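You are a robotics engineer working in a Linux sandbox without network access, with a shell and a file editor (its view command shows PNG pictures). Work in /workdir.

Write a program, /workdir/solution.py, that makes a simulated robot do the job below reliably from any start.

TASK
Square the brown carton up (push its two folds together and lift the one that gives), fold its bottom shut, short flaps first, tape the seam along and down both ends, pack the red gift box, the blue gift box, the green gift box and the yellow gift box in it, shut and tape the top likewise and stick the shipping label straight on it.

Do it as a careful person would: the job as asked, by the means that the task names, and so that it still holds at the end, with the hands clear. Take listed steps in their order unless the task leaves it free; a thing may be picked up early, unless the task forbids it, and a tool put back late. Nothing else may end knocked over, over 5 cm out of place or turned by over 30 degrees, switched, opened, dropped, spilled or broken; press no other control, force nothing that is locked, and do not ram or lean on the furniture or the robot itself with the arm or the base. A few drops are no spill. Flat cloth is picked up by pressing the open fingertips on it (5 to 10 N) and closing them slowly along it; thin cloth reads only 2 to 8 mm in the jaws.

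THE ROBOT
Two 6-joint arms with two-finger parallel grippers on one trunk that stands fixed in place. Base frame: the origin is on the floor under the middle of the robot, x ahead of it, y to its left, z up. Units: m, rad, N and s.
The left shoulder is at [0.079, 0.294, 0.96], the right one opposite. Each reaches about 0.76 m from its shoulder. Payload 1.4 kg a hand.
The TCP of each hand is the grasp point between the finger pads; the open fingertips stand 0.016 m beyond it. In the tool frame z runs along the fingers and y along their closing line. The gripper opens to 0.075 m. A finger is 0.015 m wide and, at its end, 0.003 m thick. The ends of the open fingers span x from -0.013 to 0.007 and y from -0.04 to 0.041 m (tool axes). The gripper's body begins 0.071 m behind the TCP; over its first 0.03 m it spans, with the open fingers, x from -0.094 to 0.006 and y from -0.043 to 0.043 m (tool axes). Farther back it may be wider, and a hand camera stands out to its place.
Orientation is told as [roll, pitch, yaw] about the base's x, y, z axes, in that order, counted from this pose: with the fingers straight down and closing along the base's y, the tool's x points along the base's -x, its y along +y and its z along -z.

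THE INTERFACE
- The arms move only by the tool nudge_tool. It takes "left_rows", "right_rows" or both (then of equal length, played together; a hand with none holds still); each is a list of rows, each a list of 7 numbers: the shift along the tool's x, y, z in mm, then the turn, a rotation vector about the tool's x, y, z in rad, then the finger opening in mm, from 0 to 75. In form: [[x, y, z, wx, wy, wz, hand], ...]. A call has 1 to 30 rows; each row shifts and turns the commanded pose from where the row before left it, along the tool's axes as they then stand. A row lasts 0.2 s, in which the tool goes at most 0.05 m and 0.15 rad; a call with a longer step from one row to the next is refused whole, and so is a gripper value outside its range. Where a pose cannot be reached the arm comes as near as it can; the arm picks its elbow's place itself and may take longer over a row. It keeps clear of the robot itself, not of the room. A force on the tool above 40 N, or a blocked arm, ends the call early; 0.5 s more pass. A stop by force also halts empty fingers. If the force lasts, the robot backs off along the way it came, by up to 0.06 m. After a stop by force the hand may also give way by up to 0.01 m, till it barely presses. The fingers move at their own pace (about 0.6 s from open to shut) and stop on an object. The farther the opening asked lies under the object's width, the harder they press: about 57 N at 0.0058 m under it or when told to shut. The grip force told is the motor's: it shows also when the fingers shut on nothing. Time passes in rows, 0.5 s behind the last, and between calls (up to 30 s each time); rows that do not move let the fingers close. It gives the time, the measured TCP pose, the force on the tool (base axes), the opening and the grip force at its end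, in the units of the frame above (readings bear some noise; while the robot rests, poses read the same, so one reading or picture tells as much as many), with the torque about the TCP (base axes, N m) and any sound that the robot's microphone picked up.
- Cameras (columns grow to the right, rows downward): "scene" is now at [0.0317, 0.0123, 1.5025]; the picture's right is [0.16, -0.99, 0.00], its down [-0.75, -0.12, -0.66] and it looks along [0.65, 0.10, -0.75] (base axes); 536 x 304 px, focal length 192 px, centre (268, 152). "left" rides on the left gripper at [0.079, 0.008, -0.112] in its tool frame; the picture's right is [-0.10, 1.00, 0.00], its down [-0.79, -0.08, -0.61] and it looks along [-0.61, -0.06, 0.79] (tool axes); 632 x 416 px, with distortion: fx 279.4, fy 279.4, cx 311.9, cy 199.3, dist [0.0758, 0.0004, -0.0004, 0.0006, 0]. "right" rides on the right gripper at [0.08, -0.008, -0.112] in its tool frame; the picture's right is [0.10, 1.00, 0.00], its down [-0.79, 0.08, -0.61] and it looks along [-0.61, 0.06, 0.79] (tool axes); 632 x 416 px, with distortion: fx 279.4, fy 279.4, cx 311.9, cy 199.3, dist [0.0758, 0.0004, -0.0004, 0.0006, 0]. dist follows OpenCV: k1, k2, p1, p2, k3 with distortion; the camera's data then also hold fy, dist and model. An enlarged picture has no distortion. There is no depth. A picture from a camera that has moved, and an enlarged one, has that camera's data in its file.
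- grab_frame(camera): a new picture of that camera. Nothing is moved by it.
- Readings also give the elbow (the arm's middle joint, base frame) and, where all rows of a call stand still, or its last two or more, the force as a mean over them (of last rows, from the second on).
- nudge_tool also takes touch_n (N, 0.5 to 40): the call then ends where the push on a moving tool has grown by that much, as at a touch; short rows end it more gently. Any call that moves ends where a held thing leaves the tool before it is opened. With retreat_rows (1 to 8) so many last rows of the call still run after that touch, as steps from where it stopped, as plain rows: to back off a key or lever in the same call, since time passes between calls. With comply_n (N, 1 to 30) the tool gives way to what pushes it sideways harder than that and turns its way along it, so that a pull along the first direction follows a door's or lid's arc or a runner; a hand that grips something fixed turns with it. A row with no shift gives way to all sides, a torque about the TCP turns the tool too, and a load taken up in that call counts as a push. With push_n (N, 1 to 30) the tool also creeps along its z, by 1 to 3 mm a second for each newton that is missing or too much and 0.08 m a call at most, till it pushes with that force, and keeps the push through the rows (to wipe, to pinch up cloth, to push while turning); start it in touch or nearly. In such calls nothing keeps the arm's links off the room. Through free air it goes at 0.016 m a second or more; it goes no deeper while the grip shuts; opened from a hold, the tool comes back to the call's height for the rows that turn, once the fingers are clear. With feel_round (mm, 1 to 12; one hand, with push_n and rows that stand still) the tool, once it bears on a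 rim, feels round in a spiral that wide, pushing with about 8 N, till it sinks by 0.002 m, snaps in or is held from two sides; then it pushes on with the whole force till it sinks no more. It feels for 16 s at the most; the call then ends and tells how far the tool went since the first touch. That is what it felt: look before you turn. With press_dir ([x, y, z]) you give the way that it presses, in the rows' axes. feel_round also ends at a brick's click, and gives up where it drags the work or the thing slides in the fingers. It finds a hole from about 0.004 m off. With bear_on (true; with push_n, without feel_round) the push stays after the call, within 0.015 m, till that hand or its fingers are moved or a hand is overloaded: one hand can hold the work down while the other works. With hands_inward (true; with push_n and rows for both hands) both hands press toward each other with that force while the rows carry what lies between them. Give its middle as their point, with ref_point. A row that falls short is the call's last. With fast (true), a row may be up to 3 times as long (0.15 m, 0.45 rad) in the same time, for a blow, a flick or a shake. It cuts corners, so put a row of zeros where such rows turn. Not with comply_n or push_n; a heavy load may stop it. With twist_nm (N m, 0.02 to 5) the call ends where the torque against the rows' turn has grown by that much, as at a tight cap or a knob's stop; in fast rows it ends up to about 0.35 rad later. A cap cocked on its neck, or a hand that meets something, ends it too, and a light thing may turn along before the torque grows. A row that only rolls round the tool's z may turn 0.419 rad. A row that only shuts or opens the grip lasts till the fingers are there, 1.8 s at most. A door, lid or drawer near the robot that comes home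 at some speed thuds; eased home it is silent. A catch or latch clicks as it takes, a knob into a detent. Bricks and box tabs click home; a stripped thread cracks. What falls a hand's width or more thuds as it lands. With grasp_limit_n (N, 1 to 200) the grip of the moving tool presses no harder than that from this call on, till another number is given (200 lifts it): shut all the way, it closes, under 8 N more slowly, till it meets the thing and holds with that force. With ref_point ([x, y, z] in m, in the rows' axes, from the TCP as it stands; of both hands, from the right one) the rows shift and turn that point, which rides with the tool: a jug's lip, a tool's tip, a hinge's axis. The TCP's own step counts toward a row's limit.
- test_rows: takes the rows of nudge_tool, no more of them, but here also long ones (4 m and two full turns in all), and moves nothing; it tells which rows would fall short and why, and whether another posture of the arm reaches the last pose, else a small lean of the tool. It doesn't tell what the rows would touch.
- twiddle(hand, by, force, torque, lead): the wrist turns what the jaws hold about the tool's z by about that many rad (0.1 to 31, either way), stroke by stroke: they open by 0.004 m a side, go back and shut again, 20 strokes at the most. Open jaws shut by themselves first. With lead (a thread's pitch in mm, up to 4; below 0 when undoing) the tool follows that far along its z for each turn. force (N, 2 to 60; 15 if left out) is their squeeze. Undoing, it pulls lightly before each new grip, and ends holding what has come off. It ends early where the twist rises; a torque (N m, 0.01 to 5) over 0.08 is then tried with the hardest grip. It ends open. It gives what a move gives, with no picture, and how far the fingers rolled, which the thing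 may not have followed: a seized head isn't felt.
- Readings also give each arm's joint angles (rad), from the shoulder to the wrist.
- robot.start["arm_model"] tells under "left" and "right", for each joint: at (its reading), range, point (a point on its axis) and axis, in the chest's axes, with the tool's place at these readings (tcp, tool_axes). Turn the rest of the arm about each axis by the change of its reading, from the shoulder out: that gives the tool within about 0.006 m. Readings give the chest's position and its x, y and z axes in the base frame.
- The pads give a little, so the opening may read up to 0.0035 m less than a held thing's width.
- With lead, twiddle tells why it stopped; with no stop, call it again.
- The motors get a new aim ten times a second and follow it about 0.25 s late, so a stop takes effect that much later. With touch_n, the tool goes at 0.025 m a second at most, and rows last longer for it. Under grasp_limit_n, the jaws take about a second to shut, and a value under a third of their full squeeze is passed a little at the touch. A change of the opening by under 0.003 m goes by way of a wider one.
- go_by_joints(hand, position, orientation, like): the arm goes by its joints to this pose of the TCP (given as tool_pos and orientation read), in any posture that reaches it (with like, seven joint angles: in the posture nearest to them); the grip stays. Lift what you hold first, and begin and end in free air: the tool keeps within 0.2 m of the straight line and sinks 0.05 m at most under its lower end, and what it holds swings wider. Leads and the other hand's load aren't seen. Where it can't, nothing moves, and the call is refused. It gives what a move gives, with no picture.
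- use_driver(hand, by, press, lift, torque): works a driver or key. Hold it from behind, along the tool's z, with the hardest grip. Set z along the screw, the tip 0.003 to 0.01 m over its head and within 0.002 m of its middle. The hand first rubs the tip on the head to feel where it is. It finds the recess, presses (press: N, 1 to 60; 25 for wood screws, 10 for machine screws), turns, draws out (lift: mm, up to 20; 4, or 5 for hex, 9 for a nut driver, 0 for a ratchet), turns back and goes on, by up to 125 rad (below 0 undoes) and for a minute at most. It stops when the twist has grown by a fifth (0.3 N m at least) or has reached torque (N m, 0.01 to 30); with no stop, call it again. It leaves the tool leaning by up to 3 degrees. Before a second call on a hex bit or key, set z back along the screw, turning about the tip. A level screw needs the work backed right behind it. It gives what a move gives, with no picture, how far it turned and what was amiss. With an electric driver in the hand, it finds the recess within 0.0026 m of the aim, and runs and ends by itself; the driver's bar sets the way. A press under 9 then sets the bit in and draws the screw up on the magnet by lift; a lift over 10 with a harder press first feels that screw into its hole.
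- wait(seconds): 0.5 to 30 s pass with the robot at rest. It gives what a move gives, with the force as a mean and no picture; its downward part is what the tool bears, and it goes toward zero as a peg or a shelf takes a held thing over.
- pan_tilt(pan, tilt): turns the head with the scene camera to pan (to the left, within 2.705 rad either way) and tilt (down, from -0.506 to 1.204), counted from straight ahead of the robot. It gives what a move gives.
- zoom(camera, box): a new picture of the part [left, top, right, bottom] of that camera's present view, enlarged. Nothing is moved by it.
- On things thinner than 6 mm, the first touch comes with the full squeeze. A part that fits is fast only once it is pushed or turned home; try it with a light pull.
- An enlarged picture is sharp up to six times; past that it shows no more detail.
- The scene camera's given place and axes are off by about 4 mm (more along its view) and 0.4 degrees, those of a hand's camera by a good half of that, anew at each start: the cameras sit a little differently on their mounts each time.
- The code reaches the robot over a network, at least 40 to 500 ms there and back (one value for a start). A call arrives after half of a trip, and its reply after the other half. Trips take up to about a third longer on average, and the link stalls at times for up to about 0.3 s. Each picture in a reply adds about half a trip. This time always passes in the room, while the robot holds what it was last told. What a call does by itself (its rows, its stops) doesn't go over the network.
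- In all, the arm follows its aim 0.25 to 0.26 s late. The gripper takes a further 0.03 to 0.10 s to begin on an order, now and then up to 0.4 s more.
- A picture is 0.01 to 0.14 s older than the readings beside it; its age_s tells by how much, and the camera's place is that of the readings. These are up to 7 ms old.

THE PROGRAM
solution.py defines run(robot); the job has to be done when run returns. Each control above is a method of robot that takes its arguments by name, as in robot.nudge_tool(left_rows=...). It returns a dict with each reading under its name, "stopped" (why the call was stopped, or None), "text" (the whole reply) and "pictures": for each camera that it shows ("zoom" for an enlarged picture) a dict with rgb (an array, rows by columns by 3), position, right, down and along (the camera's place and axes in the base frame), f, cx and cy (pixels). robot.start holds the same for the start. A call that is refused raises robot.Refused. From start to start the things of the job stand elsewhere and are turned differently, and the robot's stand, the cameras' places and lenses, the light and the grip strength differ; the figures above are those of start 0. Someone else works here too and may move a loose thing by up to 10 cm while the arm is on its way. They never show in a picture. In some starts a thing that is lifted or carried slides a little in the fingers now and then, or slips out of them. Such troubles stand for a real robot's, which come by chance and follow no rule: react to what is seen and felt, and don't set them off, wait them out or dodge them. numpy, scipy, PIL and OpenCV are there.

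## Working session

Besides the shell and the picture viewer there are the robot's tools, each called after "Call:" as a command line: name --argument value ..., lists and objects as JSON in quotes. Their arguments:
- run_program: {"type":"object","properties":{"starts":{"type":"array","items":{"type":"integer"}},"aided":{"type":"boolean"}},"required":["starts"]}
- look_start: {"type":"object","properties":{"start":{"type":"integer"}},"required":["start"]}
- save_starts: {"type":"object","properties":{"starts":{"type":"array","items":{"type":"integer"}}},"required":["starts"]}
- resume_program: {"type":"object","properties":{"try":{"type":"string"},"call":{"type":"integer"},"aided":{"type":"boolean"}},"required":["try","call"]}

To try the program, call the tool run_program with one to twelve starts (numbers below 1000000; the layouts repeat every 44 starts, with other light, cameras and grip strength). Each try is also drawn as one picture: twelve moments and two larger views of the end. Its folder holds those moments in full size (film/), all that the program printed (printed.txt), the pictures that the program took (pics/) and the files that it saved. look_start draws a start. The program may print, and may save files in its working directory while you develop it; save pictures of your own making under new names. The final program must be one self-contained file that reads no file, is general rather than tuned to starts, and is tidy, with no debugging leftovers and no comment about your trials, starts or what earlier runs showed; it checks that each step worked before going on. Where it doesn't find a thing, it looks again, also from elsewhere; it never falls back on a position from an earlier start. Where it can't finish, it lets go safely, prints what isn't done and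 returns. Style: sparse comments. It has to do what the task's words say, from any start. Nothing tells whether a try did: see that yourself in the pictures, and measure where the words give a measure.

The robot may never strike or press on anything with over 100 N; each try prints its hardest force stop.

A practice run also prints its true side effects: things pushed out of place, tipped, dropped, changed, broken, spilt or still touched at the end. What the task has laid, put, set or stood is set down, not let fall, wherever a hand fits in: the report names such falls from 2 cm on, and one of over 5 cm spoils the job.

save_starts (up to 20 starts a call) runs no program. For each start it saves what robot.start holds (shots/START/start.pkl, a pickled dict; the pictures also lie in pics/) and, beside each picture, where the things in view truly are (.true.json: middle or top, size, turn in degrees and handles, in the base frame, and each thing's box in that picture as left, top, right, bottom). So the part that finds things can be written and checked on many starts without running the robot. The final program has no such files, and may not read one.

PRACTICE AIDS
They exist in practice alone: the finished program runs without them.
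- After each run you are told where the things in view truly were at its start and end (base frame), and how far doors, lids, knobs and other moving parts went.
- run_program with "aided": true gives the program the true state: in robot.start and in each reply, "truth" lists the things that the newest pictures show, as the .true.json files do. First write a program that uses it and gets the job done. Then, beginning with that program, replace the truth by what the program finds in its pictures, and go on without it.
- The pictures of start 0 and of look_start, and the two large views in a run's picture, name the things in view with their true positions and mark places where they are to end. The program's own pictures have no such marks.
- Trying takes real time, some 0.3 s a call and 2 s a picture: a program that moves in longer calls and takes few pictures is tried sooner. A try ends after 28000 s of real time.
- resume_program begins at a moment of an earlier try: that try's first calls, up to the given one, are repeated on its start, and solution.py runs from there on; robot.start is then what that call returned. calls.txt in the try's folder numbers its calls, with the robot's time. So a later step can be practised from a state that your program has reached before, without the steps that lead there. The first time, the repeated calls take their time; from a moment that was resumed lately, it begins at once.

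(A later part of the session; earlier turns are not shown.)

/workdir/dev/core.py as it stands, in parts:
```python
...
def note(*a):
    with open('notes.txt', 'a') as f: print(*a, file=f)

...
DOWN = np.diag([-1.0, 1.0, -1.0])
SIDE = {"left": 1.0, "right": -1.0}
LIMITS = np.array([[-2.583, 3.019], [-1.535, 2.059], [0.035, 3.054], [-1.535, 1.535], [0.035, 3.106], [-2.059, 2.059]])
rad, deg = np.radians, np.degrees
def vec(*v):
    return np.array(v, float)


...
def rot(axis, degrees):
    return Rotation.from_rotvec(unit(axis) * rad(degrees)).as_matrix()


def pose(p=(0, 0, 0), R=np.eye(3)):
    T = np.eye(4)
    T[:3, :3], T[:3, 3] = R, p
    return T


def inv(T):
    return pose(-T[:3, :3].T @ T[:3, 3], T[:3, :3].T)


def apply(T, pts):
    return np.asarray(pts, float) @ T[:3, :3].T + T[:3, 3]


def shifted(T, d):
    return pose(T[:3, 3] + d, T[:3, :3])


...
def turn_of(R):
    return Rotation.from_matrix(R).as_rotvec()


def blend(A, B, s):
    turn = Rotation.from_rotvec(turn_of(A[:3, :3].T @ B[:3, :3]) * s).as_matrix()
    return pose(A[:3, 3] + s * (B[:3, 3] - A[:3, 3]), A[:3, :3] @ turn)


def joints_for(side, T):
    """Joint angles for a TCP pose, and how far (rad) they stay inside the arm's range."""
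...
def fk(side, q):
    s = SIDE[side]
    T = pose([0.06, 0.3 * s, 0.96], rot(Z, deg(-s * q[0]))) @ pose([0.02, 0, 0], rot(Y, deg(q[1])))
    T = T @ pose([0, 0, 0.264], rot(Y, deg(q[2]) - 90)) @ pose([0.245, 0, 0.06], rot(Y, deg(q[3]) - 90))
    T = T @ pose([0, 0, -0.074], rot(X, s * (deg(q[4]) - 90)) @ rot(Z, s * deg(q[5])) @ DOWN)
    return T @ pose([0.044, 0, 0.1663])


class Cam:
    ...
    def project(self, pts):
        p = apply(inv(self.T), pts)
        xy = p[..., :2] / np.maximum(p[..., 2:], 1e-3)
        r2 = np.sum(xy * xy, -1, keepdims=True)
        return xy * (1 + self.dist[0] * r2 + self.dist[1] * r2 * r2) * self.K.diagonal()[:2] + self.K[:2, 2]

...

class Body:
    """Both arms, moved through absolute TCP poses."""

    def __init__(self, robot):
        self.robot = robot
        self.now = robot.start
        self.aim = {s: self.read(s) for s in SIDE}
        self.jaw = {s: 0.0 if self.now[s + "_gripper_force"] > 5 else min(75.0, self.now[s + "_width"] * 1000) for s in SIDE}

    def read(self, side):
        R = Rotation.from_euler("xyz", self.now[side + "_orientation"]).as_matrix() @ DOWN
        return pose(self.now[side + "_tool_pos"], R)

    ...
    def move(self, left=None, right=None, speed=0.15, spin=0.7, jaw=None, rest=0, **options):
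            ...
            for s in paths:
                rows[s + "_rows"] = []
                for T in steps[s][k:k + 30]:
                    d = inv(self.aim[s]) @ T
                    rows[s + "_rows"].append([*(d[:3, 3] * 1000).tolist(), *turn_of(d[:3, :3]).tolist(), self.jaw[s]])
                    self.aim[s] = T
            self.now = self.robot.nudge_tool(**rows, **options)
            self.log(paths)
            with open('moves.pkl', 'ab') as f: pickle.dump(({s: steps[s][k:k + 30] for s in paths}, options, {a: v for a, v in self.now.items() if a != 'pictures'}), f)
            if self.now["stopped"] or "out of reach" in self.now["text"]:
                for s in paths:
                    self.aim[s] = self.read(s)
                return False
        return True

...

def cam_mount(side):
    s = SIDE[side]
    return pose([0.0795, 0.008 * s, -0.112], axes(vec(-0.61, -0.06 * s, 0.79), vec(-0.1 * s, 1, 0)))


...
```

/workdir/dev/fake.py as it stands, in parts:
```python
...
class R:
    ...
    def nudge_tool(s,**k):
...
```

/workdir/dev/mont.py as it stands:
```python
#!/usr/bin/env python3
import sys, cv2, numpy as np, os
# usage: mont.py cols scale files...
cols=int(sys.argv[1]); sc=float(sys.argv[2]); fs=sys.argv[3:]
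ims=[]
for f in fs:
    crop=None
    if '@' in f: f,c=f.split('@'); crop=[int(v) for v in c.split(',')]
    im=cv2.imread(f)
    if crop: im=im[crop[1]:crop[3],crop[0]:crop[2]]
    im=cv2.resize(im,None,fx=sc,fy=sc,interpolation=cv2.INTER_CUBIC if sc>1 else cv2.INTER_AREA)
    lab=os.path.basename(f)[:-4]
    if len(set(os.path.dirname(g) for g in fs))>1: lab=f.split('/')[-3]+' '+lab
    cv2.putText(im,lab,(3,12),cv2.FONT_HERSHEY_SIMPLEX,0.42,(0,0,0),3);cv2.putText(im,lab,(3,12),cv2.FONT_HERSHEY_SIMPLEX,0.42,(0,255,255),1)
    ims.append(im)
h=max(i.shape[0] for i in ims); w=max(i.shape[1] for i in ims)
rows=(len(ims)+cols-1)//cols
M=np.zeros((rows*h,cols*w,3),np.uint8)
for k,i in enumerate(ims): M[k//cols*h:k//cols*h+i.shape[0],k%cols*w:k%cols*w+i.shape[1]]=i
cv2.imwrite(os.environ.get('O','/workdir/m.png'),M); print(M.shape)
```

```bash
cd /workdir; python3 - <<'EOF'
s=open('dev/core.py').read()
i=s.index('class Body:'); j=s.index('def cam_mount')
new='''def jacobian(side, q):
    T = fk(side, q)
    near = [fk(side, q + d) for d in np.eye(6) * 1e-5]
    return np.array([np.r_[(U - T)[:3, 3], turn_of(U[:3, :3] @ T[:3, :3].T)] for U in near]).T / 1e-5


STIFFNESS = vec(80, 80, 80, 10, 10, 10)
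FRICTION = vec(7, 23, 19, 28, 23, 22) / 1000


class Trouble(Exception):
    pass


class Arm:
    """Turns wanted poses and pushes into commands for soft joints with friction."""

    def __init__(self, side, reading):
        self.side = side
        self.offset = np.zeros(6)
        self.trim = np.zeros(6)
        self.lead = np.zeros(6)
        self.push = np.zeros(3)
        self.push_at = vec(-0.003, 0, 0.014)
        self.weight, self.weight_at = 0.0, np.zeros(3)
        self.jaw = 75.0
        self.take(reading)
        self.rebase()

    def take(self, reading):
        R = Rotation.from_euler("xyz", reading[self.side + "_orientation"]).as_matrix() @ DOWN
        self.told = pose(reading[self.side + "_tool_pos"], R)
        self.q = joints_for(self.side, self.told)[0]
        self.force = np.array(reading[self.side + "_wrist_force"])
        self.width = reading[self.side + "_width"]

    @property
    def at(self):
        return fk(self.side, self.q + self.offset)

    def rebase(self):
        self.command, self.goal = self.told, self.at
        self.lead, self.trim, self.push = np.zeros(6), np.zeros(6), np.zeros(3)

    def give(self, q, push):
        R = fk(self.side, q)[:3, :3]
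        lift = self.weight * Z
        wrench = np.r_[push + lift, np.cross(R @ self.push_at, push) + np.cross(R @ self.weight_at, lift)]
        return jacobian(self.side, q).T @ wrench / STIFFNESS if wrench.any() else 0.0

    def row(self, T, push, relax=False):
        q = joints_for(self.side, T)[0]
        step = q - joints_for(self.side, self.goal)[0]
        self.lead = np.zeros(6) if relax else np.clip(self.lead + np.clip(step / 0.003, -0.7, 0.7), -1, 1)
        aim = q - self.offset + self.trim + self.lead * FRICTION + self.give(q, push)
        command = fk(self.side, np.clip(aim, LIMITS[:, 0] + 0.01, LIMITS[:, 1] - 0.01))
        d = inv(self.command) @ command
        share = max(1.0, np.linalg.norm(d[:3, 3]) / 0.049, np.linalg.norm(turn_of(d[:3, :3])) / 0.148)
        d = blend(np.eye(4), d, 1 / share)
        self.command, self.goal, self.push = self.command @ d, T, push
        return [*(d[:3, 3] * 1000).tolist(), *turn_of(d[:3, :3]).tolist(), self.jaw]


class Body:
    def __init__(self, robot):
        self.robot = robot
        self.now = robot.start
        self.arms = {s: Arm(s, robot.start) for s in SIDE}

    left = property(lambda self: self.arms["left"])
    right = property(lambda self: self.arms["right"])

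    def send(self, rows, **options):
        count = len(next(iter(rows.values())))
        calls = -(-count // 30)
        size = -(-count // calls)
        for k in range(0, count, size):
            self.now = self.robot.nudge_tool(**{s + "_rows": r[k:k + size] for s, r in rows.items()}, **options)
            for arm in self.arms.values():
                arm.take(self.now)
            self.log(rows, k + size >= count)
            if self.now["stopped"] or "out of reach" in self.now["text"]:
                for s in rows:
                    self.arms[s].rebase()
                return False
        return True

    def move(self, left=None, right=None, speed=0.18, spin=0.55, jaw=None, push=None, rest=0, exact=False, **options):
        """Runs one or both hands through their poses (one each, or lists of equal length)."""
        paths = {s: [p] if isinstance(p, np.ndarray) else list(p) for s, p in (("left", left), ("right", right)) if p is not None}
        steps = {s: [self.arms[s].goal] for s in paths}
        pushes = {s: [self.arms[s].push] for s in paths}
        for k in range(max(map(len, paths.values()))):
            legs = {s: (steps[s][-1], p[min(k, len(p) - 1)]) for s, p in paths.items()}
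            n = max(max(np.linalg.norm(B[:3, 3] - A[:3, 3]) / speed, np.linalg.norm(turn_of(A[:3, :3].T @ B[:3, :3])) / spin) for A, B in legs.values())
            n = max(1, int(np.ceil(n / 0.2 - 1e-6)))
            for s, (A, B) in legs.items():
                steps[s] += [blend(A, B, (i + 1) / n) for i in range(n)]
                wanted = np.atleast_2d((push or {}).get(s, np.zeros(3)))
                pushes[s] += list(np.linspace(pushes[s][-1], wanted[min(k, len(wanted) - 1)], n + 1)[1:])
        for s in paths:
            worst = min(steps[s][1:], key=lambda T: joints_for(s, T)[1])
            if joints_for(s, worst)[1] < min(0, joints_for(s, steps[s][0])[1]):
                raise Trouble(f"the {s} hand cannot reach {worst[:3, 3]} {joints_for(s, worst)}")
        rows = {}
        for s in paths:
            arm = self.arms[s]
            if jaw is not None:
                arm.jaw = float(jaw[s] if isinstance(jaw, dict) else jaw)
            rows[s] = [arm.row(T, f) for T, f in zip(steps[s][1:], pushes[s][1:])]
            rows[s] += [arm.row(arm.goal, arm.push) for _ in range(rest + 2 * exact)]
            if exact:
                rows[s].append(arm.row(arm.goal, arm.push, relax=True))
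        return self.send(rows, **options)

    def settle(self, *sides, rounds=2, tol=0.002):
        for _ in range(rounds):
            rows = {}
            for s in sides:
                arm = self.arms[s]
                if np.linalg.norm(apply(arm.at, arm.push_at) - apply(arm.goal, arm.push_at)) > tol:
                    miss = joints_for(s, arm.goal)[0] - arm.q - arm.offset
                    arm.lead = np.clip(miss / 0.003, -1, 1)
                    rows[s] = [arm.row(arm.goal, arm.push, relax=k == 3) for k in range(4)]
            if rows:
                self.send(rows)

    def tell(self, tag='', names=('carton',)):
        T = {t['name']: t for t in self.now.get('truth', [])}
        self.truth = T
        o = []
        for n, t in sorted(T.items()):
            if not any(k in n for k in names): continue
            n = ''.join(w[0] for w in n.replace('brown carton ', '').split())
            o.append(f"{n} {t['now']:.0f}" if 'now' in t else f"in {t['top']} y{t['yaw']:.0f}" if 'top' in t else f"{n} {t['centre']} y{t['yaw']:.0f} t{t['tilt']:.0f}")
        note('##', tag, ', '.join(o))

    def log(self, sides, last):
        n = self.now
        for s in sides if last else ():
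            a = self.arms[s]; M, A = a.at, a.goal
            f = lambda v, k=1: '(' + ' '.join(f'{x * k:.0f}' for x in v) + ')'
            note(f" t{n['time']} {s[0]}", f(M[:3, 3], 1000), 'e' + f(apply(M, a.push_at) - apply(A, a.push_at), 1000) + f(deg(turn_of(M[:3, :3] @ A[:3, :3].T))), 'F' + f(a.force), f'w{a.width * 1000:.1f}')
        for l in n['text'].split('\\n'):
            if not l.startswith(('time', 'left_', 'right_', 'chest', 'head', 'left joints allow', 'right joints allow', 'stops so far')): note('   >', l)
        with open('states.pkl', 'ab') as f: pickle.dump((n['time'], {s: a.__dict__ for s, a in self.arms.items()}, {a: v for a, v in n.items() if a != 'pictures'}), f)

    def resume(self, run):
        S = []
        with open(f'/workdir/runs/{run}/states.pkl', 'rb') as f:
            while True:
                try: S.append(pickle.load(f))
                except EOFError: break
        t, st, _ = [x for x in S if x[0] <= self.now['time'] + 0.3][-1]
        for s in SIDE: self.arms[s].__dict__.update(st[s]); self.arms[s].take(self.now)
        note('resumed', t, self.now['time'], [self.arms[s].told[:3, 3] - st[s]['told'][:3, 3] for s in SIDE])

    def look(self, side):
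        r = self.robot.grab_frame(camera=side); self.keep(r)
        return Cam(r["pictures"][side])

    def keep(self, r):
        self.truth = {t['name']: t for t in r.get('truth', [])}; self.now['truth'] = r.get('truth', [])
        r = dict(r, readings={a: v for a, v in self.now.items() if a != 'pictures'})
        with open('log.pkl', 'ab') as f: pickle.dump(r, f)

    def zoom_at(self, p, times, scene=None):
        c = (scene or self.scene).project(p)
        half = vec(268, 152) / times
        c = np.clip(c, half, vec(536, 304) - half)
        r = self.robot.zoom(camera="scene", box=[*(c - half).tolist(), *(c + half).tolist()]); self.keep(r)
        return Cam(r["pictures"]["zoom"])


def tip(p, R):
    return pose(p, R) @ pose([0.003, 0, -0.016])


'''
open('dev/core.py','w').write(s[:i]+new+s[j:])
s=open('dev/fake.py').read()
s=s.replace("moves.pkl","states.pkl")
open('dev/fake.py','w').write(s)
EOF
cat > dev/e5.py <<'EOF'
def run(robot):
    b = Body(robot)
    robot.pan_tilt(pan=0, tilt=1.0)
    b.scene = b.look('scene')
    see=lambda t:(b.zoom_at(vec(0.36,0.03,0.80),2.5), b.tell(t))
    RL=rot(X,-30)@DOWN; RR=rot(X,30)@DOWN
    b.move(left=[tip([0.36,0.205,0.85],RL),tip([0.36,0.205,0.742],RL)],right=[tip([0.36,-0.205,0.85],RR),tip([0.36,-0.205,0.743],RR)],jaw=0,exact=True)
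    b.settle('left','right')
    b.move(left=tip([0.36,0.193,0.741],RL),right=tip([0.36,-0.18,0.743],RR),speed=0.03,push=dict(left=vec(0,0,-3)))
    b.move(left=b.left.goal,right=b.right.goal,push=dict(left=vec(0,-4,-5),right=vec(0,8,0)),rest=3); see('pushed')
    def arc(a): return tip([0.36,-0.025-0.152*np.cos(rad(a))-.004,0.742+0.14*np.sin(rad(a))],RR)
    b.move(right=[arc(a) for a in (4,8,12,16,20)],push=dict(right=[vec(0,f,1) for f in (8,7,5,4,3)]),speed=0.04); see(20)
    b.move(right=[arc(a) for a in (30,40,50)],speed=0.06); see(50)
    b.move(right=[arc(a) for a in (60,70,80,90)],speed=0.06); see(90)
    for a in (80,70,60,50,40):
        b.move(right=arc(a),speed=0.06); b.tell(a)
    see('back')
EOF
cat dev/core.py dev/e5.py > solution.py; python3 dev/fake.py
```

```text
dry ok
```

Call:
run_program --starts '[2]' --aided true

```text
start 2: the program ran to its end; ended at 34 s after 20 calls; force stops 0; side effects: none; picture: runs/009_start2/film.png
truly, at the start (base frame, m): brown carton middle [0.36, 0.085, 0.742], turned -90.0 degrees; red gift box middle [0.539, 0.101, 0.756], turned 111.0 degrees; brown carton inside top [0.32, 0.085, 0.818], turned -90.0 degrees; blue gift box middle [0.543, 0.271, 0.756], turned -169.0 degrees; green gift box middle [0.304, 0.26, 0.756], turned -80.0 degrees; yellow gift box middle [0.408, 0.466, 0.756], turned -123.0 degrees; shipping label middle [0.58, -0.27, 0.815], turned -90.0 degrees; red tape gun middle [0.384, -0.381, 0.769], turned 10.0 degrees; brown carton left bottom flap middle [0.28, 0.12, 0.748], turned to 0.0 degrees (shut 90.0, open 0.0); brown carton left wall middle [0.36, 0.12, 0.748], turned to 2.0 degrees (shut 90.0, open 0.0); brown carton front bottom flap middle [0.276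, 0.085, 0.742], turned to 0.0 degrees (shut 90.0, open 0.0); brown carton left top flap middle [0.44, 0.12, 0.748], turned to 0.0 degrees (shut 90.0, open 0.0); brown carton front top flap middle [0.444, 0.085, 0.742], turned to 0.0 degrees (shut 90.0, open 0.0); brown carton right bottom flap middle [0.28, -0.1, 0.744], turned to -0.0 degrees (shut 90.0, open 0.0); brown carton right wall middle [0.36, -0.1, 0.744], turned to 2.0 degrees (shut 90.0, open 0.0); label feeder middle [0.606, -0.27, 0.777], turned -90.0 degrees
truly, at the end (base frame, m): brown carton middle [0.36, 0.095, 0.742], turned -89.0 degrees; red gift box middle [0.539, 0.101, 0.756], turned 111.0 degrees; brown carton inside top [0.321, 0.095, 0.818], turned -89.0 degrees; blue gift box middle [0.543, 0.271, 0.756], turned -169.0 degrees; green gift box middle [0.304, 0.26, 0.756], turned -80.0 degrees; yellow gift box middle [0.408, 0.466, 0.756], turned -123.0 degrees; shipping label middle [0.58, -0.27, 0.815], turned -90.0 degrees; brown carton left wall middle [0.36, 0.13, 0.748], turned to 2.0 degrees (shut 90.0, open 0.0); brown carton left bottom flap middle [0.28, 0.129, 0.748], turned to 0.0 degrees (shut 90.0, open 0.0); brown carton left top flap middle [0.44, 0.131, 0.748], turned to 0.0 degrees (shut 90.0, open 0.0); brown carton right wall middle [0.362, -0.09, 0.744], turned to 2.0 degrees (shut 90.0, open 0.0); brown carton back wall middle [0.362, -0.055, 0.751], turned to 178.0 degrees (shut 90.0, open 0.0); brown carton right bottom flap middle [0.282, -0.091, 0.744], turned to 0.0 degrees (shut 90.0, open 0.0); brown carton front bottom flap middle [0.276, 0.094, 0.742], turned to 0.3 degrees (shut 90.0, open 0.0); brown carton right top flap middle [0.442, -0.089, 0.745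], turned to 0.2 degrees (shut 90.0, open 0.0); brown carton front top flap middle [0.444, 0.096, 0.742], turned to 0.3 degrees (shut 90.0, open 0.0)
truly, parts that move: brown carton left bottom flap turns from 90 (shut) to 0 (open) degrees: 0 at the start, 0 to 0 on the way, 0 at the end; brown carton left wall turns from 90 (shut) to 0 (open) degrees: 2 at the start, 2 to 2 on the way, 2 at the end; brown carton front bottom flap turns from 90 (shut) to 0 (open) degrees: 0 at the start, 0 to 0.3 on the way, 0.3 at the end; brown carton left top flap turns from 90 (shut) to 0 (open) degrees: 0 at the start, 0 to 0 on the way, 0 at the end; brown carton front top flap turns from 90 (shut) to 0 (open) degrees: 0 at the start, 0 to 0.3 on the way, 0.3 at the end; brown carton right bottom flap turns from 90 (shut) to 0 (open) degrees: -0 at the start, -0 to -0 on the way, 0 at the end; brown carton right wall turns from 90 (shut) to 0 (open) degrees: 2 at the start, 2 to 2 on the way, 2 at the end; brown carton back wall turns from 90 (shut) to 0 (open) degrees: 178 at the start, 178 to 178 on the way, 178 at the end
```

```bash
cd /workdir; cat > dev/last.sh <<'EOF'
#!/bin/bash
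# last.sh [cols scale [tail]]
cd /workdir; R=$(ls -d runs/*/ | tail -1); echo $R; tail -${3:-60} $R/notes.txt | cut -c1-200; dev/mont.py ${1:-3} ${2:-1} $(ls $R/pics/*.png | grep -v -e /000_ -e scene)
EOF
chmod +x dev/last.sh; dev/last.sh 3 0.9 | cut -c1-110 | head -22
```

```text
runs/009_start2/
 t5.4 l (347 215 757) e(-11 2 1)(-0 2 -1) F(-1 1 1) w0.0
 t5.4 r (343 -211 755) e(-14 1 -2)(-0 3 -1) F(-2 -1 2) w0.0
 t7.2 l (361 214 758) e(4 1 2)(0 -1 0) F(1 0 0) w0.0
 t7.2 r (359 -212 756) e(2 1 -1)(-0 -0 -0) F(0 -1 -1) w0.0
 t8.9 l (359 214 757) e(2 1 1)(0 -0 0) F(-0 -0 -0) w0.0
 t8.9 r (355 -213 755) e(-2 0 -2)(-0 0 -0) F(-1 -0 0) w0.0
 t11.0 l (359 212 756) e(2 11 1)(1 0 1) F(3 7 10) w0.0
 t11.0 r (356 -189 755) e(-2 -1 -2)(-0 0 -0) F(2 -1 -0) w0.0
 t12.8 l (358 211 756) e(1 10 1)(1 1 1) F(1 10 12) w0.0
 t12.8 r (354 -174 760) e(-4 14 3)(3 1 0) F(3 -3 -1) w0.0
## pushed bc [0.36, 0.095, 0.742] y-90 t0, bbf 0, bw 178, fbf 0, in [0.32, 0.096, 0.818] y-90, lbf 0, ltf 0, l
 t16.5 r (357 -169 810) e(0 12 6)(3 1 -0) F(0 -1 -3) w0.0
## 20 bc [0.36, 0.095, 0.742] y-89 t0, bw 178, fbf 0, ftf 0, in [0.321, 0.095, 0.818] y-89, lbf 0, ltf 0, lw 2
 t19.9 r (355 -136 861) e(-2 -2 -2)(-0 1 -0) F(0 -0 -2) w0.0
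## 50 bc [0.36, 0.095, 0.742] y-89 t0, bw 178, fbf 0, ftf 0, in [0.321, 0.095, 0.818] y-89, lbf 0, ltf 0, lw 2
 t24.0 r (358 -39 895) e(1 -2 -1)(-0 0 -0) F(-3 -2 1) w0.0
## 90 bc [0.36, 0.095, 0.742] y-89 t0, bbf 0, btf 0, bw 178, fbf 0, ftf 0, in [0.321, 0.095, 0.818] y-89, lbf 
 t26.4 r (356 -65 891) e(-1 -2 -3)(-0 1 -0) F(2 1 0) w0.0
## 80 bc [0.36, 0.095, 0.742] y-89 t0, bbf 0, bw 178, fbf 0, ftf 0, in [0.321, 0.095, 0.818] y-89, lbf 0, ltf 
 t28.0 r (353 -90 885) e(-4 -2 -2)(-0 1 0) F(3 2 0) w0.0
## 70 bc [0.36, 0.095, 0.742] y-89 t0, bbf 0, bw 178, fbf 0, ftf 0, in [0.321, 0.095, 0.818] y-89, lbf 0, ltf 
```

View /workdir/m.png

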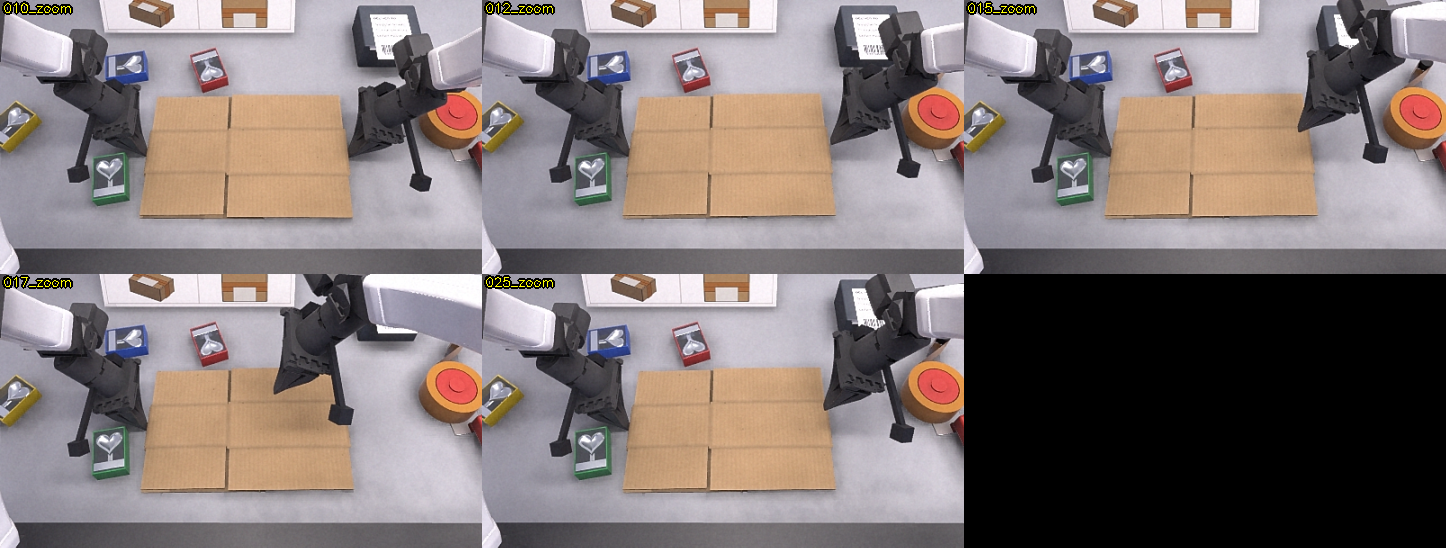

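```bash
cd /workdir; cat > dev/e5.py <<'EOF'
def run(robot):
    b = Body(robot)
    robot.pan_tilt(pan=0, tilt=1.0)
    b.scene = b.look('scene')
    see=lambda t:(b.zoom_at(vec(0.36,0.03,0.80),2.5), b.tell(t,['wall','inside']))
    RL=rot(X,-30)@DOWN; RR=rot(X,40)@DOWN
    b.move(left=[tip([0.36,0.205,0.85],RL),tip([0.36,0.203,0.742],RL)],right=[tip([0.36,-0.195,0.85],RR),tip([0.36,-0.195,0.742],RR)],jaw=0,exact=True)
    b.settle('left','right')
    b.move(left=tip([0.36,0.2,0.741],RL),right=tip([0.36,-0.167,0.741],RR),speed=0.03,push=dict(left=vec(0,0,-3)))
    b.move(left=b.left.goal,right=b.right.goal,push=dict(left=vec(0,-8,-5),right=vec(0,12,-1)),rest=3); see('pushed')
    def arc(a): return tip([0.36,-0.015-0.152*np.cos(rad(a)),0.741+0.14*np.sin(rad(a))],RR)
    for a,f in ((4,12),(8,10),(12,8),(20,5)):
        b.move(right=arc(a),push=dict(right=vec(0,f,1)),speed=0.04); b.tell(a,['wall'])
    see(20)
    b.move(right=[arc(a) for a in (30,40,50)],speed=0.06,push=dict(right=vec(0,2,1))); see(50)
    b.move(right=[arc(a) for a in (60,70,80,90)],speed=0.06,push=dict(right=vec(0,1,0))); see(90)
    for a in (80,70,60,50,40):
        b.move(right=arc(a),speed=0.06); b.tell(a,['wall'])
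    see('back')
EOF
cat dev/core.py dev/e5.py > solution.py; python3 dev/fake.py
```

```text
dry ok
```

Call:
run_program --starts '[2]' --aided true

```text
start 2: the program ran to its end; ended at 35 s after 21 calls; force stops 1, the hardest at 40 N; side effects: parcel is still touched; parcel right is still touched; parcel left is still touched; picture: runs/010_start2/film.png
truly, at the start (base frame, m): brown carton middle [0.36, 0.085, 0.742], turned -90.0 degrees; red gift box middle [0.539, 0.101, 0.756], turned 111.0 degrees; brown carton inside top [0.32, 0.085, 0.818], turned -90.0 degrees; blue gift box middle [0.543, 0.271, 0.756], turned -169.0 degrees; green gift box middle [0.304, 0.26, 0.756], turned -80.0 degrees; yellow gift box middle [0.408, 0.466, 0.756], turned -123.0 degrees; shipping label middle [0.58, -0.27, 0.815], turned -90.0 degrees; red tape gun middle [0.384, -0.381, 0.769], turned 10.0 degrees; brown carton left bottom flap middle [0.28, 0.12, 0.748], turned to 0.0 degrees (shut 90.0, open 0.0); brown carton left wall middle [0.36, 0.12, 0.748], turned to 2.0 degrees (shut 90.0, open 0.0); brown carton front bottom flap middle [0.276, 0.085, 0.742], turned to 0.0 degrees (shut 90.0, open 0.0); brown carton left top flap middle [0.44, 0.12, 0.748], turned to 0.0 degrees (shut 90.0, open 0.0); brown carton front top flap middle [0.444, 0.085, 0.742], turned to 0.0 degrees (shut 90.0, open 0.0); brown carton right bottom flap middle [0.28, -0.1, 0.744], turned to -0.0 degrees (shut 90.0, open 0.0); brown carton right wall middle [0.36, -0.1, 0.744], turned to 2.0 degrees (shut 90.0, open 0.0); label feeder middle [0.606, -0.27, 0.777], turned -90.0 degrees
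truly, at the end (base frame, m): brown carton middle [0.364, 0.111, 0.765], turned -88.0 degrees; red gift box middle [0.539, 0.101, 0.756], turned 111.0 degrees; brown carton inside top [0.323, 0.126, 0.84], turned -88.0 degrees; blue gift box middle [0.543, 0.271, 0.756], turned -169.0 degrees; green gift box middle [0.304, 0.26, 0.756], turned -80.0 degrees; yellow gift box middle [0.408, 0.466, 0.756], turned -123.0 degrees; shipping label middle [0.58, -0.27, 0.815], turned -90.0 degrees; brown carton left wall middle [0.362, 0.146, 0.764], turned to 2.0 degrees (shut 90.0, open 0.0); brown carton right wall middle [0.369, -0.07, 0.807], turned to 2.0 degrees (shut 90.0, open 0.0); brown carton left bottom flap middle [0.282, 0.144, 0.764], turned to 0.0 degrees (shut 90.0, open 0.0); brown carton right bottom flap middle [0.289, -0.072, 0.807], turned to -0.0 degrees (shut 90.0, open 0.0); brown carton left top flap middle [0.442, 0.149, 0.764], turned to 0.0 degrees (shut 90.0, open 0.0); brown carton back wall middle [0.368, -0.034, 0.806], turned to 178.0 degrees (shut 90.0, open 0.0); brown carton right top flap middle [0.449, -0.067, 0.807], turned to -0.0 degrees (shut 90.0, open 0.0); brown carton front bottom flap middle [0.28, 0.108, 0.765], turned to 0.0 degrees (shut 90.0, open 0.0); brown carton back bottom flap middle [0.284, -0.036, 0.806], turned to 0.0 degrees (shut 90.0, open 0.0)
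truly, parts that move: brown carton left bottom flap turns from 90 (shut) to 0 (open) degrees: 0 at the start, 0 to 0 on the way, 0 at the end; brown carton left wall turns from 90 (shut) to 0 (open) degrees: 2 at the start, 2 to 2 on the way, 2 at the end; brown carton front bottom flap turns from 90 (shut) to 0 (open) degrees: 0 at the start, 0 to 0 on the way, 0 at the end; brown carton left top flap turns from 90 (shut) to 0 (open) degrees: 0 at the start, 0 to 0 on the way, 0 at the end; brown carton front top flap turns from 90 (shut) to 0 (open) degrees: 0 at the start, 0 to 0 on the way, 0 at the end; brown carton right bottom flap turns from 90 (shut) to 0 (open) degrees: -0 at the start, -0 to -0 on the way, -0 at the end; brown carton right wall turns from 90 (shut) to 0 (open) degrees: 2 at the start, 2 to 2 on the way, 2 at the end; brown carton back wall turns from 90 (shut) to 0 (open) degrees: 178 at the start, 178 to 178 on the way, 178 at the end
```

```bash
cd /workdir; dev/last.sh 3 0.9
```

```text
runs/010_start2/
 t5.6 l (347 211 757) e(-10 0 1)(-0 2 0) F(1 1 2) w0.0
 t5.6 r (346 -199 758) e(-12 6 4)(2 3 -1) F(1 -1 -1) w0.0
   > stopped in row 13 (right hand): the force on the tool passed its limit at 40 N (the readings are from after the stop); the commanded pose is now the measured one
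 t7.6 l (355 209 756) e(-2 1 1)(0 1 0) F(-3 2 6) w0.0
 t7.6 r (352 -187 755) e(-5 -10 1)(-2 1 -0) F(0 -6 3) w0.0
 t9.3 l (355 207 757) e(-2 -1 2)(-0 1 0) F(-5 9 8) w0.0
 t9.3 r (354 -177 755) e(-4 -0 2)(-2 0 1) F(0 -10 3) w0.0
## pushed bw 178, in [0.321, 0.092, 0.819] y-90, lw 2, rw 2
 t11.4 r (353 -177 756) e(-4 -1 -7)(-2 0 1) F(2 -11 -3) w0.0
## 4 bw 178, lw 2, rw 2
 t12.9 r (350 -177 765) e(-7 -2 -8)(-2 1 0) F(2 -9 -2) w0.0
## 8 bw 178, lw 2, rw 2
 t14.3 r (349 -177 776) e(-9 -3 -7)(-2 2 0) F(-0 -8 -2) w0.0
## 12 bw 178, lw 2, rw 2
 t16.0 r (359 -175 797) e(2 -7 -5)(-2 0 -0) F(-0 -8 -2) w0.0
## 20 bw 178, lw 2, rw 2
## 20 bw 178, in [0.322, 0.101, 0.831] y-89, lw 2, rw 2
 t19.6 r (360 -164 843) e(3 -44 -19)(-11 -0 -2) F(-0 -16 2) w0.0
## 50 bw 178, in [0.322, 0.112, 0.842] y-89, lw 2, rw 2
 t23.7 r (378 -155 842) e(22 -137 -54)(-31 -5 -6) F(-1 -34 6) w0.0
## 90 bw 178, in [0.328, 0.112, 0.842] y-85, lw 2, rw 2
 t26.1 r (370 -162 843) e(14 -118 -51)(-31 -3 -5) F(-2 -2 0) w0.0
   > stopped in row 3 (right hand): the arm was blocked (hand on something outside); the commanded pose is now the measured one
## 80 bw 178, lw 2, rw 2
 t28.9 r (364 -144 852) e(8 -72 -35)(-20 -1 -4) F(2 -22 6) w0.0
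## 70 bw 178, lw 2, rw 2
 t30.5 r (358 -147 852) e(1 -48 -25)(-14 1 -3) F(1 -14 5) w0.0
## 60 bw 178, lw 2, rw 2
 t32.1 r (360 -149 844) e(3 -28 -18)(-9 1 -2) F(0 -11 4) w0.0
## 50 bw 178, lw 2, rw 2
 t33.7 r (363 -153 832) e(6 -12 -12)(-5 -1 -1) F(0 -6 2) w0.0
## 40 bw 178, lw 2, rw 2
## back bw 178, in [0.323, 0.126, 0.84] y-88, lw 2, rw 2
(548, 1446, 3)
```

View /workdir/m.png

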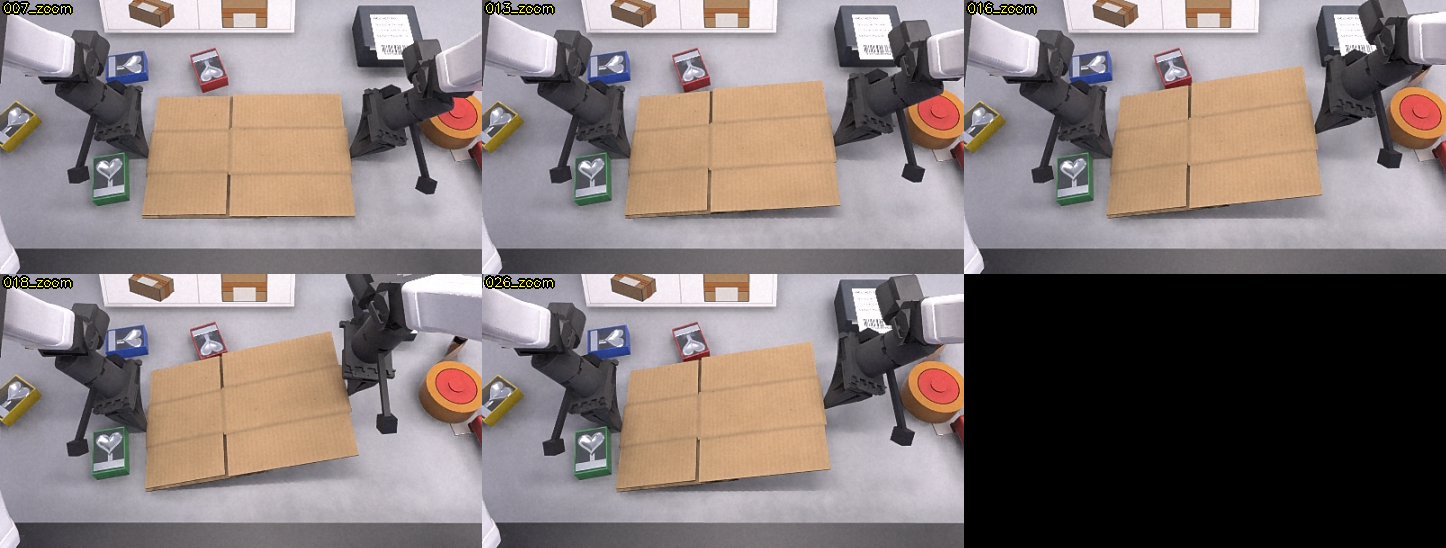

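```bash
cd /workdir; cat > dev/e5.py <<'EOF'
def run(robot):
    b = Body(robot)
    robot.pan_tilt(pan=0, tilt=1.0)
    b.scene = b.look('scene')
    see=lambda t:(b.zoom_at(vec(0.36,0.03,0.80),2.5), b.tell(t,['wall','inside']))
    def ang():
        return b.truth['brown carton left wall']['now']
    for tl,tr,zl,zr in ((0,0,.741,.742),(10,10,.741,.743),(10,10,.7425,.748),(35,35,.742,.7475),(-15,-15,.741,.743)):
        note('try',tl,tr,zl,zr)
        RL=rot(X,-tl)@DOWN; RR=rot(X,tr)@DOWN
        y=b.truth['brown carton inside']['top'][1]; yl=y+.112; yr=y-.262
        b.move(left=tip([0.36,yl+.012,0.78],RL),right=tip([0.36,yr-.02,0.78],RR),jaw=0)
        b.move(left=tip([0.36,yl+.012,zl],RL),right=tip([0.36,yr-.02,zr],RR),speed=0.04,exact=True)
        b.settle('left','right',tol=0.001)
        L,R=tip([0.36,yl+.003,zl],RL),tip([0.36,yr-.003,zr],RR)
        b.move(left=L,right=R,speed=0.02)
        for f,up in ((10,0),(15,.004),(20,.008),(25,.008),(30,.008),(35,.008)):
            b.move(left=[L]*4,right=[shifted(R,up*Z)]*4,push={s:np.linspace(b.arms[s].push,vec(0,-f*SIDE[s],0),5)[1:] for s in SIDE},rest=2); b.tell(f,['wall','inside'])
            if ang()>3: break
        b.zoom_at(vec(0.36,yr,0.75),6); b.look('right')
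        if ang()>3: break
        b.move(left=[L]*4,right=[R]*4,push={s:np.linspace(b.arms[s].push,vec(0,0,0),5)[1:] for s in SIDE},rest=2)
        b.move(left=shifted(L,.015*Y),right=shifted(R,-.015*Y)); b.tell('free',['inside'])
    see('end')
EOF
cat dev/core.py dev/e5.py > solution.py
```

```text
(no output)
```

Call:
run_program --starts '[2]' --aided true

```text
start 2: the program ran to its end; ended at 79 s after 44 calls; force stops 0; side effects: parcel back is still touched; parcel left is still touched; picture: runs/011_start2/film.png
truly, at the start (base frame, m): brown carton middle [0.36, 0.085, 0.742], turned -90.0 degrees; red gift box middle [0.539, 0.101, 0.756], turned 111.0 degrees; brown carton inside top [0.32, 0.085, 0.818], turned -90.0 degrees; blue gift box middle [0.543, 0.271, 0.756], turned -169.0 degrees; green gift box middle [0.304, 0.26, 0.756], turned -80.0 degrees; yellow gift box middle [0.408, 0.466, 0.756], turned -123.0 degrees; shipping label middle [0.58, -0.27, 0.815], turned -90.0 degrees; red tape gun middle [0.384, -0.381, 0.769], turned 10.0 degrees; brown carton left bottom flap middle [0.28, 0.12, 0.748], turned to 0.0 degrees (shut 90.0, open 0.0); brown carton left wall middle [0.36, 0.12, 0.748], turned to 2.0 degrees (shut 90.0, open 0.0); brown carton front bottom flap middle [0.276, 0.085, 0.742], turned to 0.0 degrees (shut 90.0, open 0.0); brown carton left top flap middle [0.44, 0.12, 0.748], turned to 0.0 degrees (shut 90.0, open 0.0); brown carton front top flap middle [0.444, 0.085, 0.742], turned to 0.0 degrees (shut 90.0, open 0.0); brown carton right bottom flap middle [0.28, -0.1, 0.744], turned to -0.0 degrees (shut 90.0, open 0.0); brown carton right wall middle [0.36, -0.1, 0.744], turned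 to 2.0 degrees (shut 90.0, open 0.0); label feeder middle [0.606, -0.27, 0.777], turned -90.0 degrees
truly, at the end (base frame, m): brown carton middle [0.359, 0.092, 0.742], turned -90.0 degrees; red gift box middle [0.539, 0.101, 0.756], turned 111.0 degrees; brown carton inside top [0.32, 0.092, 0.818], turned -90.0 degrees; blue gift box middle [0.543, 0.271, 0.756], turned -169.0 degrees; green gift box middle [0.304, 0.26, 0.756], turned -80.0 degrees; yellow gift box middle [0.408, 0.466, 0.756], turned -123.0 degrees; shipping label middle [0.58, -0.27, 0.815], turned -90.0 degrees; brown carton left wall middle [0.359, 0.128, 0.75], turned to 3.2 degrees (shut 90.0, open 0.0); brown carton right wall middle [0.359, -0.093, 0.746], turned to 3.2 degrees (shut 90.0, open 0.0); brown carton left bottom flap middle [0.279, 0.128, 0.75], turned to 0.0 degrees (shut 90.0, open 0.0); brown carton left top flap middle [0.439, 0.127, 0.75], turned to 0.0 degrees (shut 90.0, open 0.0); brown carton right bottom flap middle [0.279, -0.093, 0.746], turned to -0.0 degrees (shut 90.0, open 0.0); brown carton back wall middle [0.359, -0.057, 0.754], turned to 176.8 degrees (shut 90.0, open 0.0); brown carton back bottom flap middle [0.275, -0.057, 0.754], turned to 0.0 degrees (shut 90.0, open 0.0); brown carton front bottom flap middle [0.275, 0.092, 0.742], turned to 0.0 degrees (shut 90.0, open 0.0); brown carton front top flap middle [0.443, 0.092, 0.742], turned to 0.1 degrees (shut 90.0, open 0.0)
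truly, parts that move: brown carton left bottom flap turns from 90 (shut) to 0 (open) degrees: 0 at the start, 0 to 0 on the way, 0 at the end; brown carton left wall turns from 90 (shut) to 0 (open) degrees: 2 at the start, 2 to 3.2 on the way, 3.2 at the end; brown carton front bottom flap turns from 90 (shut) to 0 (open) degrees: 0 at the start, 0 to 0 on the way, 0 at the end; brown carton left top flap turns from 90 (shut) to 0 (open) degrees: 0 at the start, 0 to 0 on the way, 0 at the end; brown carton front top flap turns from 90 (shut) to 0 (open) degrees: 0 at the start, 0 to 0.1 on the way, 0.1 at the end; brown carton right bottom flap turns from 90 (shut) to 0 (open) degrees: -0 at the start, -0 to -0 on the way, -0 at the end; brown carton right wall turns from 90 (shut) to 0 (open) degrees: 2 at the start, 2 to 3.2 on the way, 3.2 at the end; brown carton right top flap turns from 90 (shut) to 0 (open) degrees: -0 at the start, -0 to -0 on the way, -0 at the end
```

```bash
cd /workdir; dev/last.sh 4 0.7 100
```

```text
runs/011_start2/
try 0 0 0.741 0.742
 t4.6 l (350 211 794) e(-8 2 -2)(0 1 0) F(-2 1 0) w0.0
 t4.6 r (356 -195 794) e(-1 2 -2)(0 0 1) F(-2 -2 0) w0.0
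 t7.2 l (356 209 756) e(-1 0 -1)(0 -0 1) F(1 0 0) w0.0
 t7.2 r (353 -197 756) e(-4 -0 -2)(0 1 -0) F(-2 -1 -0) w0.0
 t9.0 r (357 -197 759) e(0 0 1)(0 0 0) F(0 1 -1) w0.0
 t11.0 l (356 201 758) e(-2 1 1)(0 0 1) F(-4 1 2) w0.0
 t11.0 r (356 -182 758) e(-1 -2 0)(0 0 -0) F(-2 -2 1) w0.0
 t13.2 l (357 195 758) e(-1 -5 1)(-1 0 1) F(-4 11 2) w0.0
 t13.2 r (357 -176 759) e(-0 4 1)(1 0 -0) F(-2 -10 0) w0.0
## 10 bw 178, in [0.32, 0.089, 0.819] y-90, lw 2, rw 2
 t15.4 l (356 194 758) e(-1 -7 1)(-1 0 1) F(-3 15 0) w0.0
 t15.4 r (356 -175 759) e(-1 5 -3)(1 0 -0) F(-1 -15 -1) w0.0
## 15 bw 178, in [0.32, 0.089, 0.819] y-90, lw 2, rw 2
 t17.6 l (356 192 758) e(-1 -8 1)(-1 0 0) F(-2 19 0) w0.0
 t17.6 r (356 -173 761) e(-1 7 -5)(1 1 -0) F(0 -19 -3) w0.0
## 20 bw 178, in [0.32, 0.089, 0.819] y-90, lw 2, rw 2
 t19.8 l (356 191 759) e(-1 -10 2)(-1 0 0) F(-3 24 1) w0.0
 t19.8 r (355 -172 761) e(-2 8 -5)(1 1 -0) F(-0 -24 -2) w0.0
## 25 bw 178, in [0.32, 0.089, 0.819] y-90, lw 2, rw 2
 t22.0 l (356 190 759) e(-1 -11 2)(-2 0 0) F(-1 29 2) w0.0
 t22.0 r (355 -171 762) e(-2 10 -4)(2 1 -0) F(1 -30 -2) w0.0
## 30 bw 178, in [0.32, 0.089, 0.819] y-90, lw 2, rw 2
 t23.7 l (356 196 759) e(-1 -4 2)(-0 1 0) F(-0 2 -0) w0.0
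 t23.7 r (356 -177 762) e(-1 4 -4)(1 1 -0) F(0 -2 -0) w0.0
   > stopped in row 4 (left hand): the arm was blocked (hand on something outside); the commanded pose is now the measured one
## 35 bw 178, in [0.319, 0.09, 0.819] y-90, lw 2, rw 2
 t27.3 l (356 198 756) e(-1 -2 -1)(-0 0 0) F(2 0 1) w0.0
 t27.3 r (354 -180 757) e(-3 0 -1)(0 0 -0) F(-0 0 1) w0.0
 t28.5 l (357 205 756) e(0 -10 -1)(-1 -1 -0) F(2 -3 -0) w0.0
 t28.5 r (355 -183 756) e(-2 12 -2)(2 0 -0) F(2 4 5) w0.0
## free in [0.319, 0.089, 0.818] y-90
try 10 10 0.741 0.743
 t29.8 l (356 214 791) e(-1 -1 -5)(0 -1 0) F(1 -1 -2) w0.0
 t29.8 r (360 -194 793) e(3 2 -3)(0 -1 0) F(1 1 -2) w0.0
 t32.5 l (355 211 756) e(-2 -5 -0)(-1 -0 -0) F(-0 2 1) w0.0
 t32.5 r (354 -191 757) e(-3 5 -2)(1 0 1) F(-0 1 -1) w0.0
 t34.2 l (357 210 757) e(-0 -6 0)(-1 0 -0) F(1 0 0) w0.0
 t34.2 r (355 -190 760) e(-2 6 1)(1 0 0) F(1 1 -0) w0.0
 t36.0 l (356 210 756) e(-1 -6 -0)(-1 0 -1) F(1 1 1) w0.0
 t36.0 r (354 -191 758) e(-3 5 -1)(1 0 0) F(-1 0 -0) w0.0
 t38.1 l (355 202 756) e(-2 -5 -1)(-1 0 1) F(-2 3 3) w0.0
 t38.1 r (355 -177 758) e(-2 2 -1)(1 0 -0) F(-2 -3 2) w0.0
 t40.3 l (356 200 757) e(-1 -7 -0)(-1 0 1) F(-3 11 1) w0.0
 t40.3 r (355 -174 759) e(-2 5 -0)(1 1 -0) F(-3 -13 1) w0.0
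## 10 bw 178, in [0.32, 0.091, 0.818] y-90, lw 2, rw 2
 t42.5 l (356 198 757) e(-1 -9 0)(-1 0 0) F(-3 16 2) w0.0
 t42.5 r (354 -173 759) e(-3 6 -3)(1 1 -0) F(-1 -17 -0) w0.0
## 15 bw 178, in [0.32, 0.091, 0.819] y-90, lw 2, rw 2
 t44.7 l (356 197 757) e(-1 -10 0)(-2 0 0) F(-2 22 3) w0.0
 t44.7 r (354 -172 761) e(-4 7 -6)(2 1 -0) F(0 -21 -4) w0.0
## 20 bw 178, in [0.32, 0.091, 0.819] y-90, lw 2, rw 2
 t46.9 l (356 195 757) e(-1 -12 1)(-2 0 0) F(-3 26 3) w0.0
 t46.9 r (353 -171 762) e(-5 8 -5)(2 1 -0) F(0 -26 -2) w0.0
## 25 bw 178, in [0.32, 0.091, 0.819] y-90, lw 2, rw 2
 t49.1 l (356 194 758) e(-1 -13 1)(-2 0 0) F(-3 31 2) w0.0
 t49.1 r (352 -169 763) e(-5 10 -4)(2 1 -0) F(0 -30 -2) w0.0
## 30 bw 178, in [0.319, 0.091, 0.819] y-90, lw 2, rw 2
 t50.8 l (356 201 757) e(-1 -6 -0)(-1 0 0) F(-0 2 0) w0.0
 t50.8 r (353 -175 761) e(-4 3 -6)(0 1 -0) F(0 -2 -1) w0.0
   > stopped in row 4 (left hand): the arm was blocked (hand on something outside); the commanded pose is now the measured one
## 35 bw 178, in [0.319, 0.091, 0.819] y-90, lw 2, rw 2
 t54.3 l (356 204 757) e(-1 -3 -0)(-0 0 -0) F(-1 0 -1) w0.0
 t54.3 r (355 -177 760) e(-2 2 1)(0 1 0) F(-0 -0 1) w0.0
 t55.5 l (358 219 757) e(0 -3 0)(-0 0 -0) F(2 0 -2) w0.0
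 t55.5 r (353 -191 757) e(-4 3 -2)(0 1 0) F(2 1 -2) w0.0
## free in [0.319, 0.091, 0.818] y-90
try 10 10 0.7425 0.748
 t56.8 l (361 214 796) e(4 -4 1)(-1 -1 -1) F(0 0 -0) w0.0
 t56.8 r (360 -190 796) e(3 4 0)(1 -1 1) F(0 0 -1) w0.0
 t59.4 l (357 214 757) e(0 -4 -2)(-1 -1 -0) F(-0 1 0) w0.0
 t59.4 r (355 -191 763) e(-2 3 -1)(0 0 1) F(-0 0 0) w0.0
 t61.2 l (359 214 759) e(2 -4 1)(-1 -0 -0) F(1 1 0) w0.0
 t61.2 r (355 -190 763) e(-2 4 -1)(0 0 0) F(0 -0 -0) w0.0
 t63.1 l (355 215 758) e(-2 -3 -0)(-0 0 -0) F(-0 0 0) w0.0
 t63.1 r (354 -190 764) e(-3 4 -0)(0 1 0) F(0 0 0) w0.0
 t65.0 l (358 203 759) e(1 -6 1)(-1 -0 0) F(-3 2 3) w0.0
 t65.0 r (356 -175 765) e(-1 2 1)(0 0 -0) F(-2 -1 2) w0.0
 t67.2 l (358 201 760) e(1 -8 1)(-1 -0 0) F(-3 11 2) w0.0
 t67.2 r (356 -173 765) e(-1 4 1)(1 1 -0) F(-1 -12 2) w0.0
## 10 bw 178, in [0.319, 0.092, 0.818] y-90, lw 2, rw 2
 t69.5 l (358 199 760) e(1 -10 2)(-1 -0 0) F(-4 16 2) w0.0
 t69.5 r (356 -171 766) e(-2 6 -2)(1 1 -0) F(-0 -16 -1) w0.0
## 15 bw 178, in [0.32, 0.092, 0.819] y-90, lw 2, rw 2
 t71.7 l (358 198 760) e(1 -11 2)(-2 -0 0) F(-4 20 2) w0.0
 t71.7 r (355 -171 768) e(-2 6 -4)(1 1 -0) F(0 -21 -2) w0.0
## 20 bw 177, in [0.32, 0.092, 0.818] y-90, lw 3, rw 3
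 t73.9 l (358 197 760) e(1 -12 2)(-2 -0 0) F(-2 25 3) w0.0
 t73.9 r (355 -169 769) e(-2 8 -3)(2 1 -0) F(1 -24 -2) w0.0
## 25 bw 177, in [0.32, 0.092, 0.818] y-90, lw 3, rw 3
 t76.4 l (358 203 759) e(1 -6 1)(-1 -0 0) F(1 3 1) w0.0
 t76.4 r (356 -174 768) e(-1 3 -4)(0 1 -0) F(-0 -2 -1) w0.0
   > stopped in row 6 (left hand): the arm was blocked (hand on something outside); the commanded pose is now the measured one
## 30 bw 177, in [0.32, 0.092, 0.818] y-90, lw 3, rw 3
## end bw 177, in [0.32, 0.092, 0.818] y-90, lw 3, rw 3
(582, 1768, 3)
```

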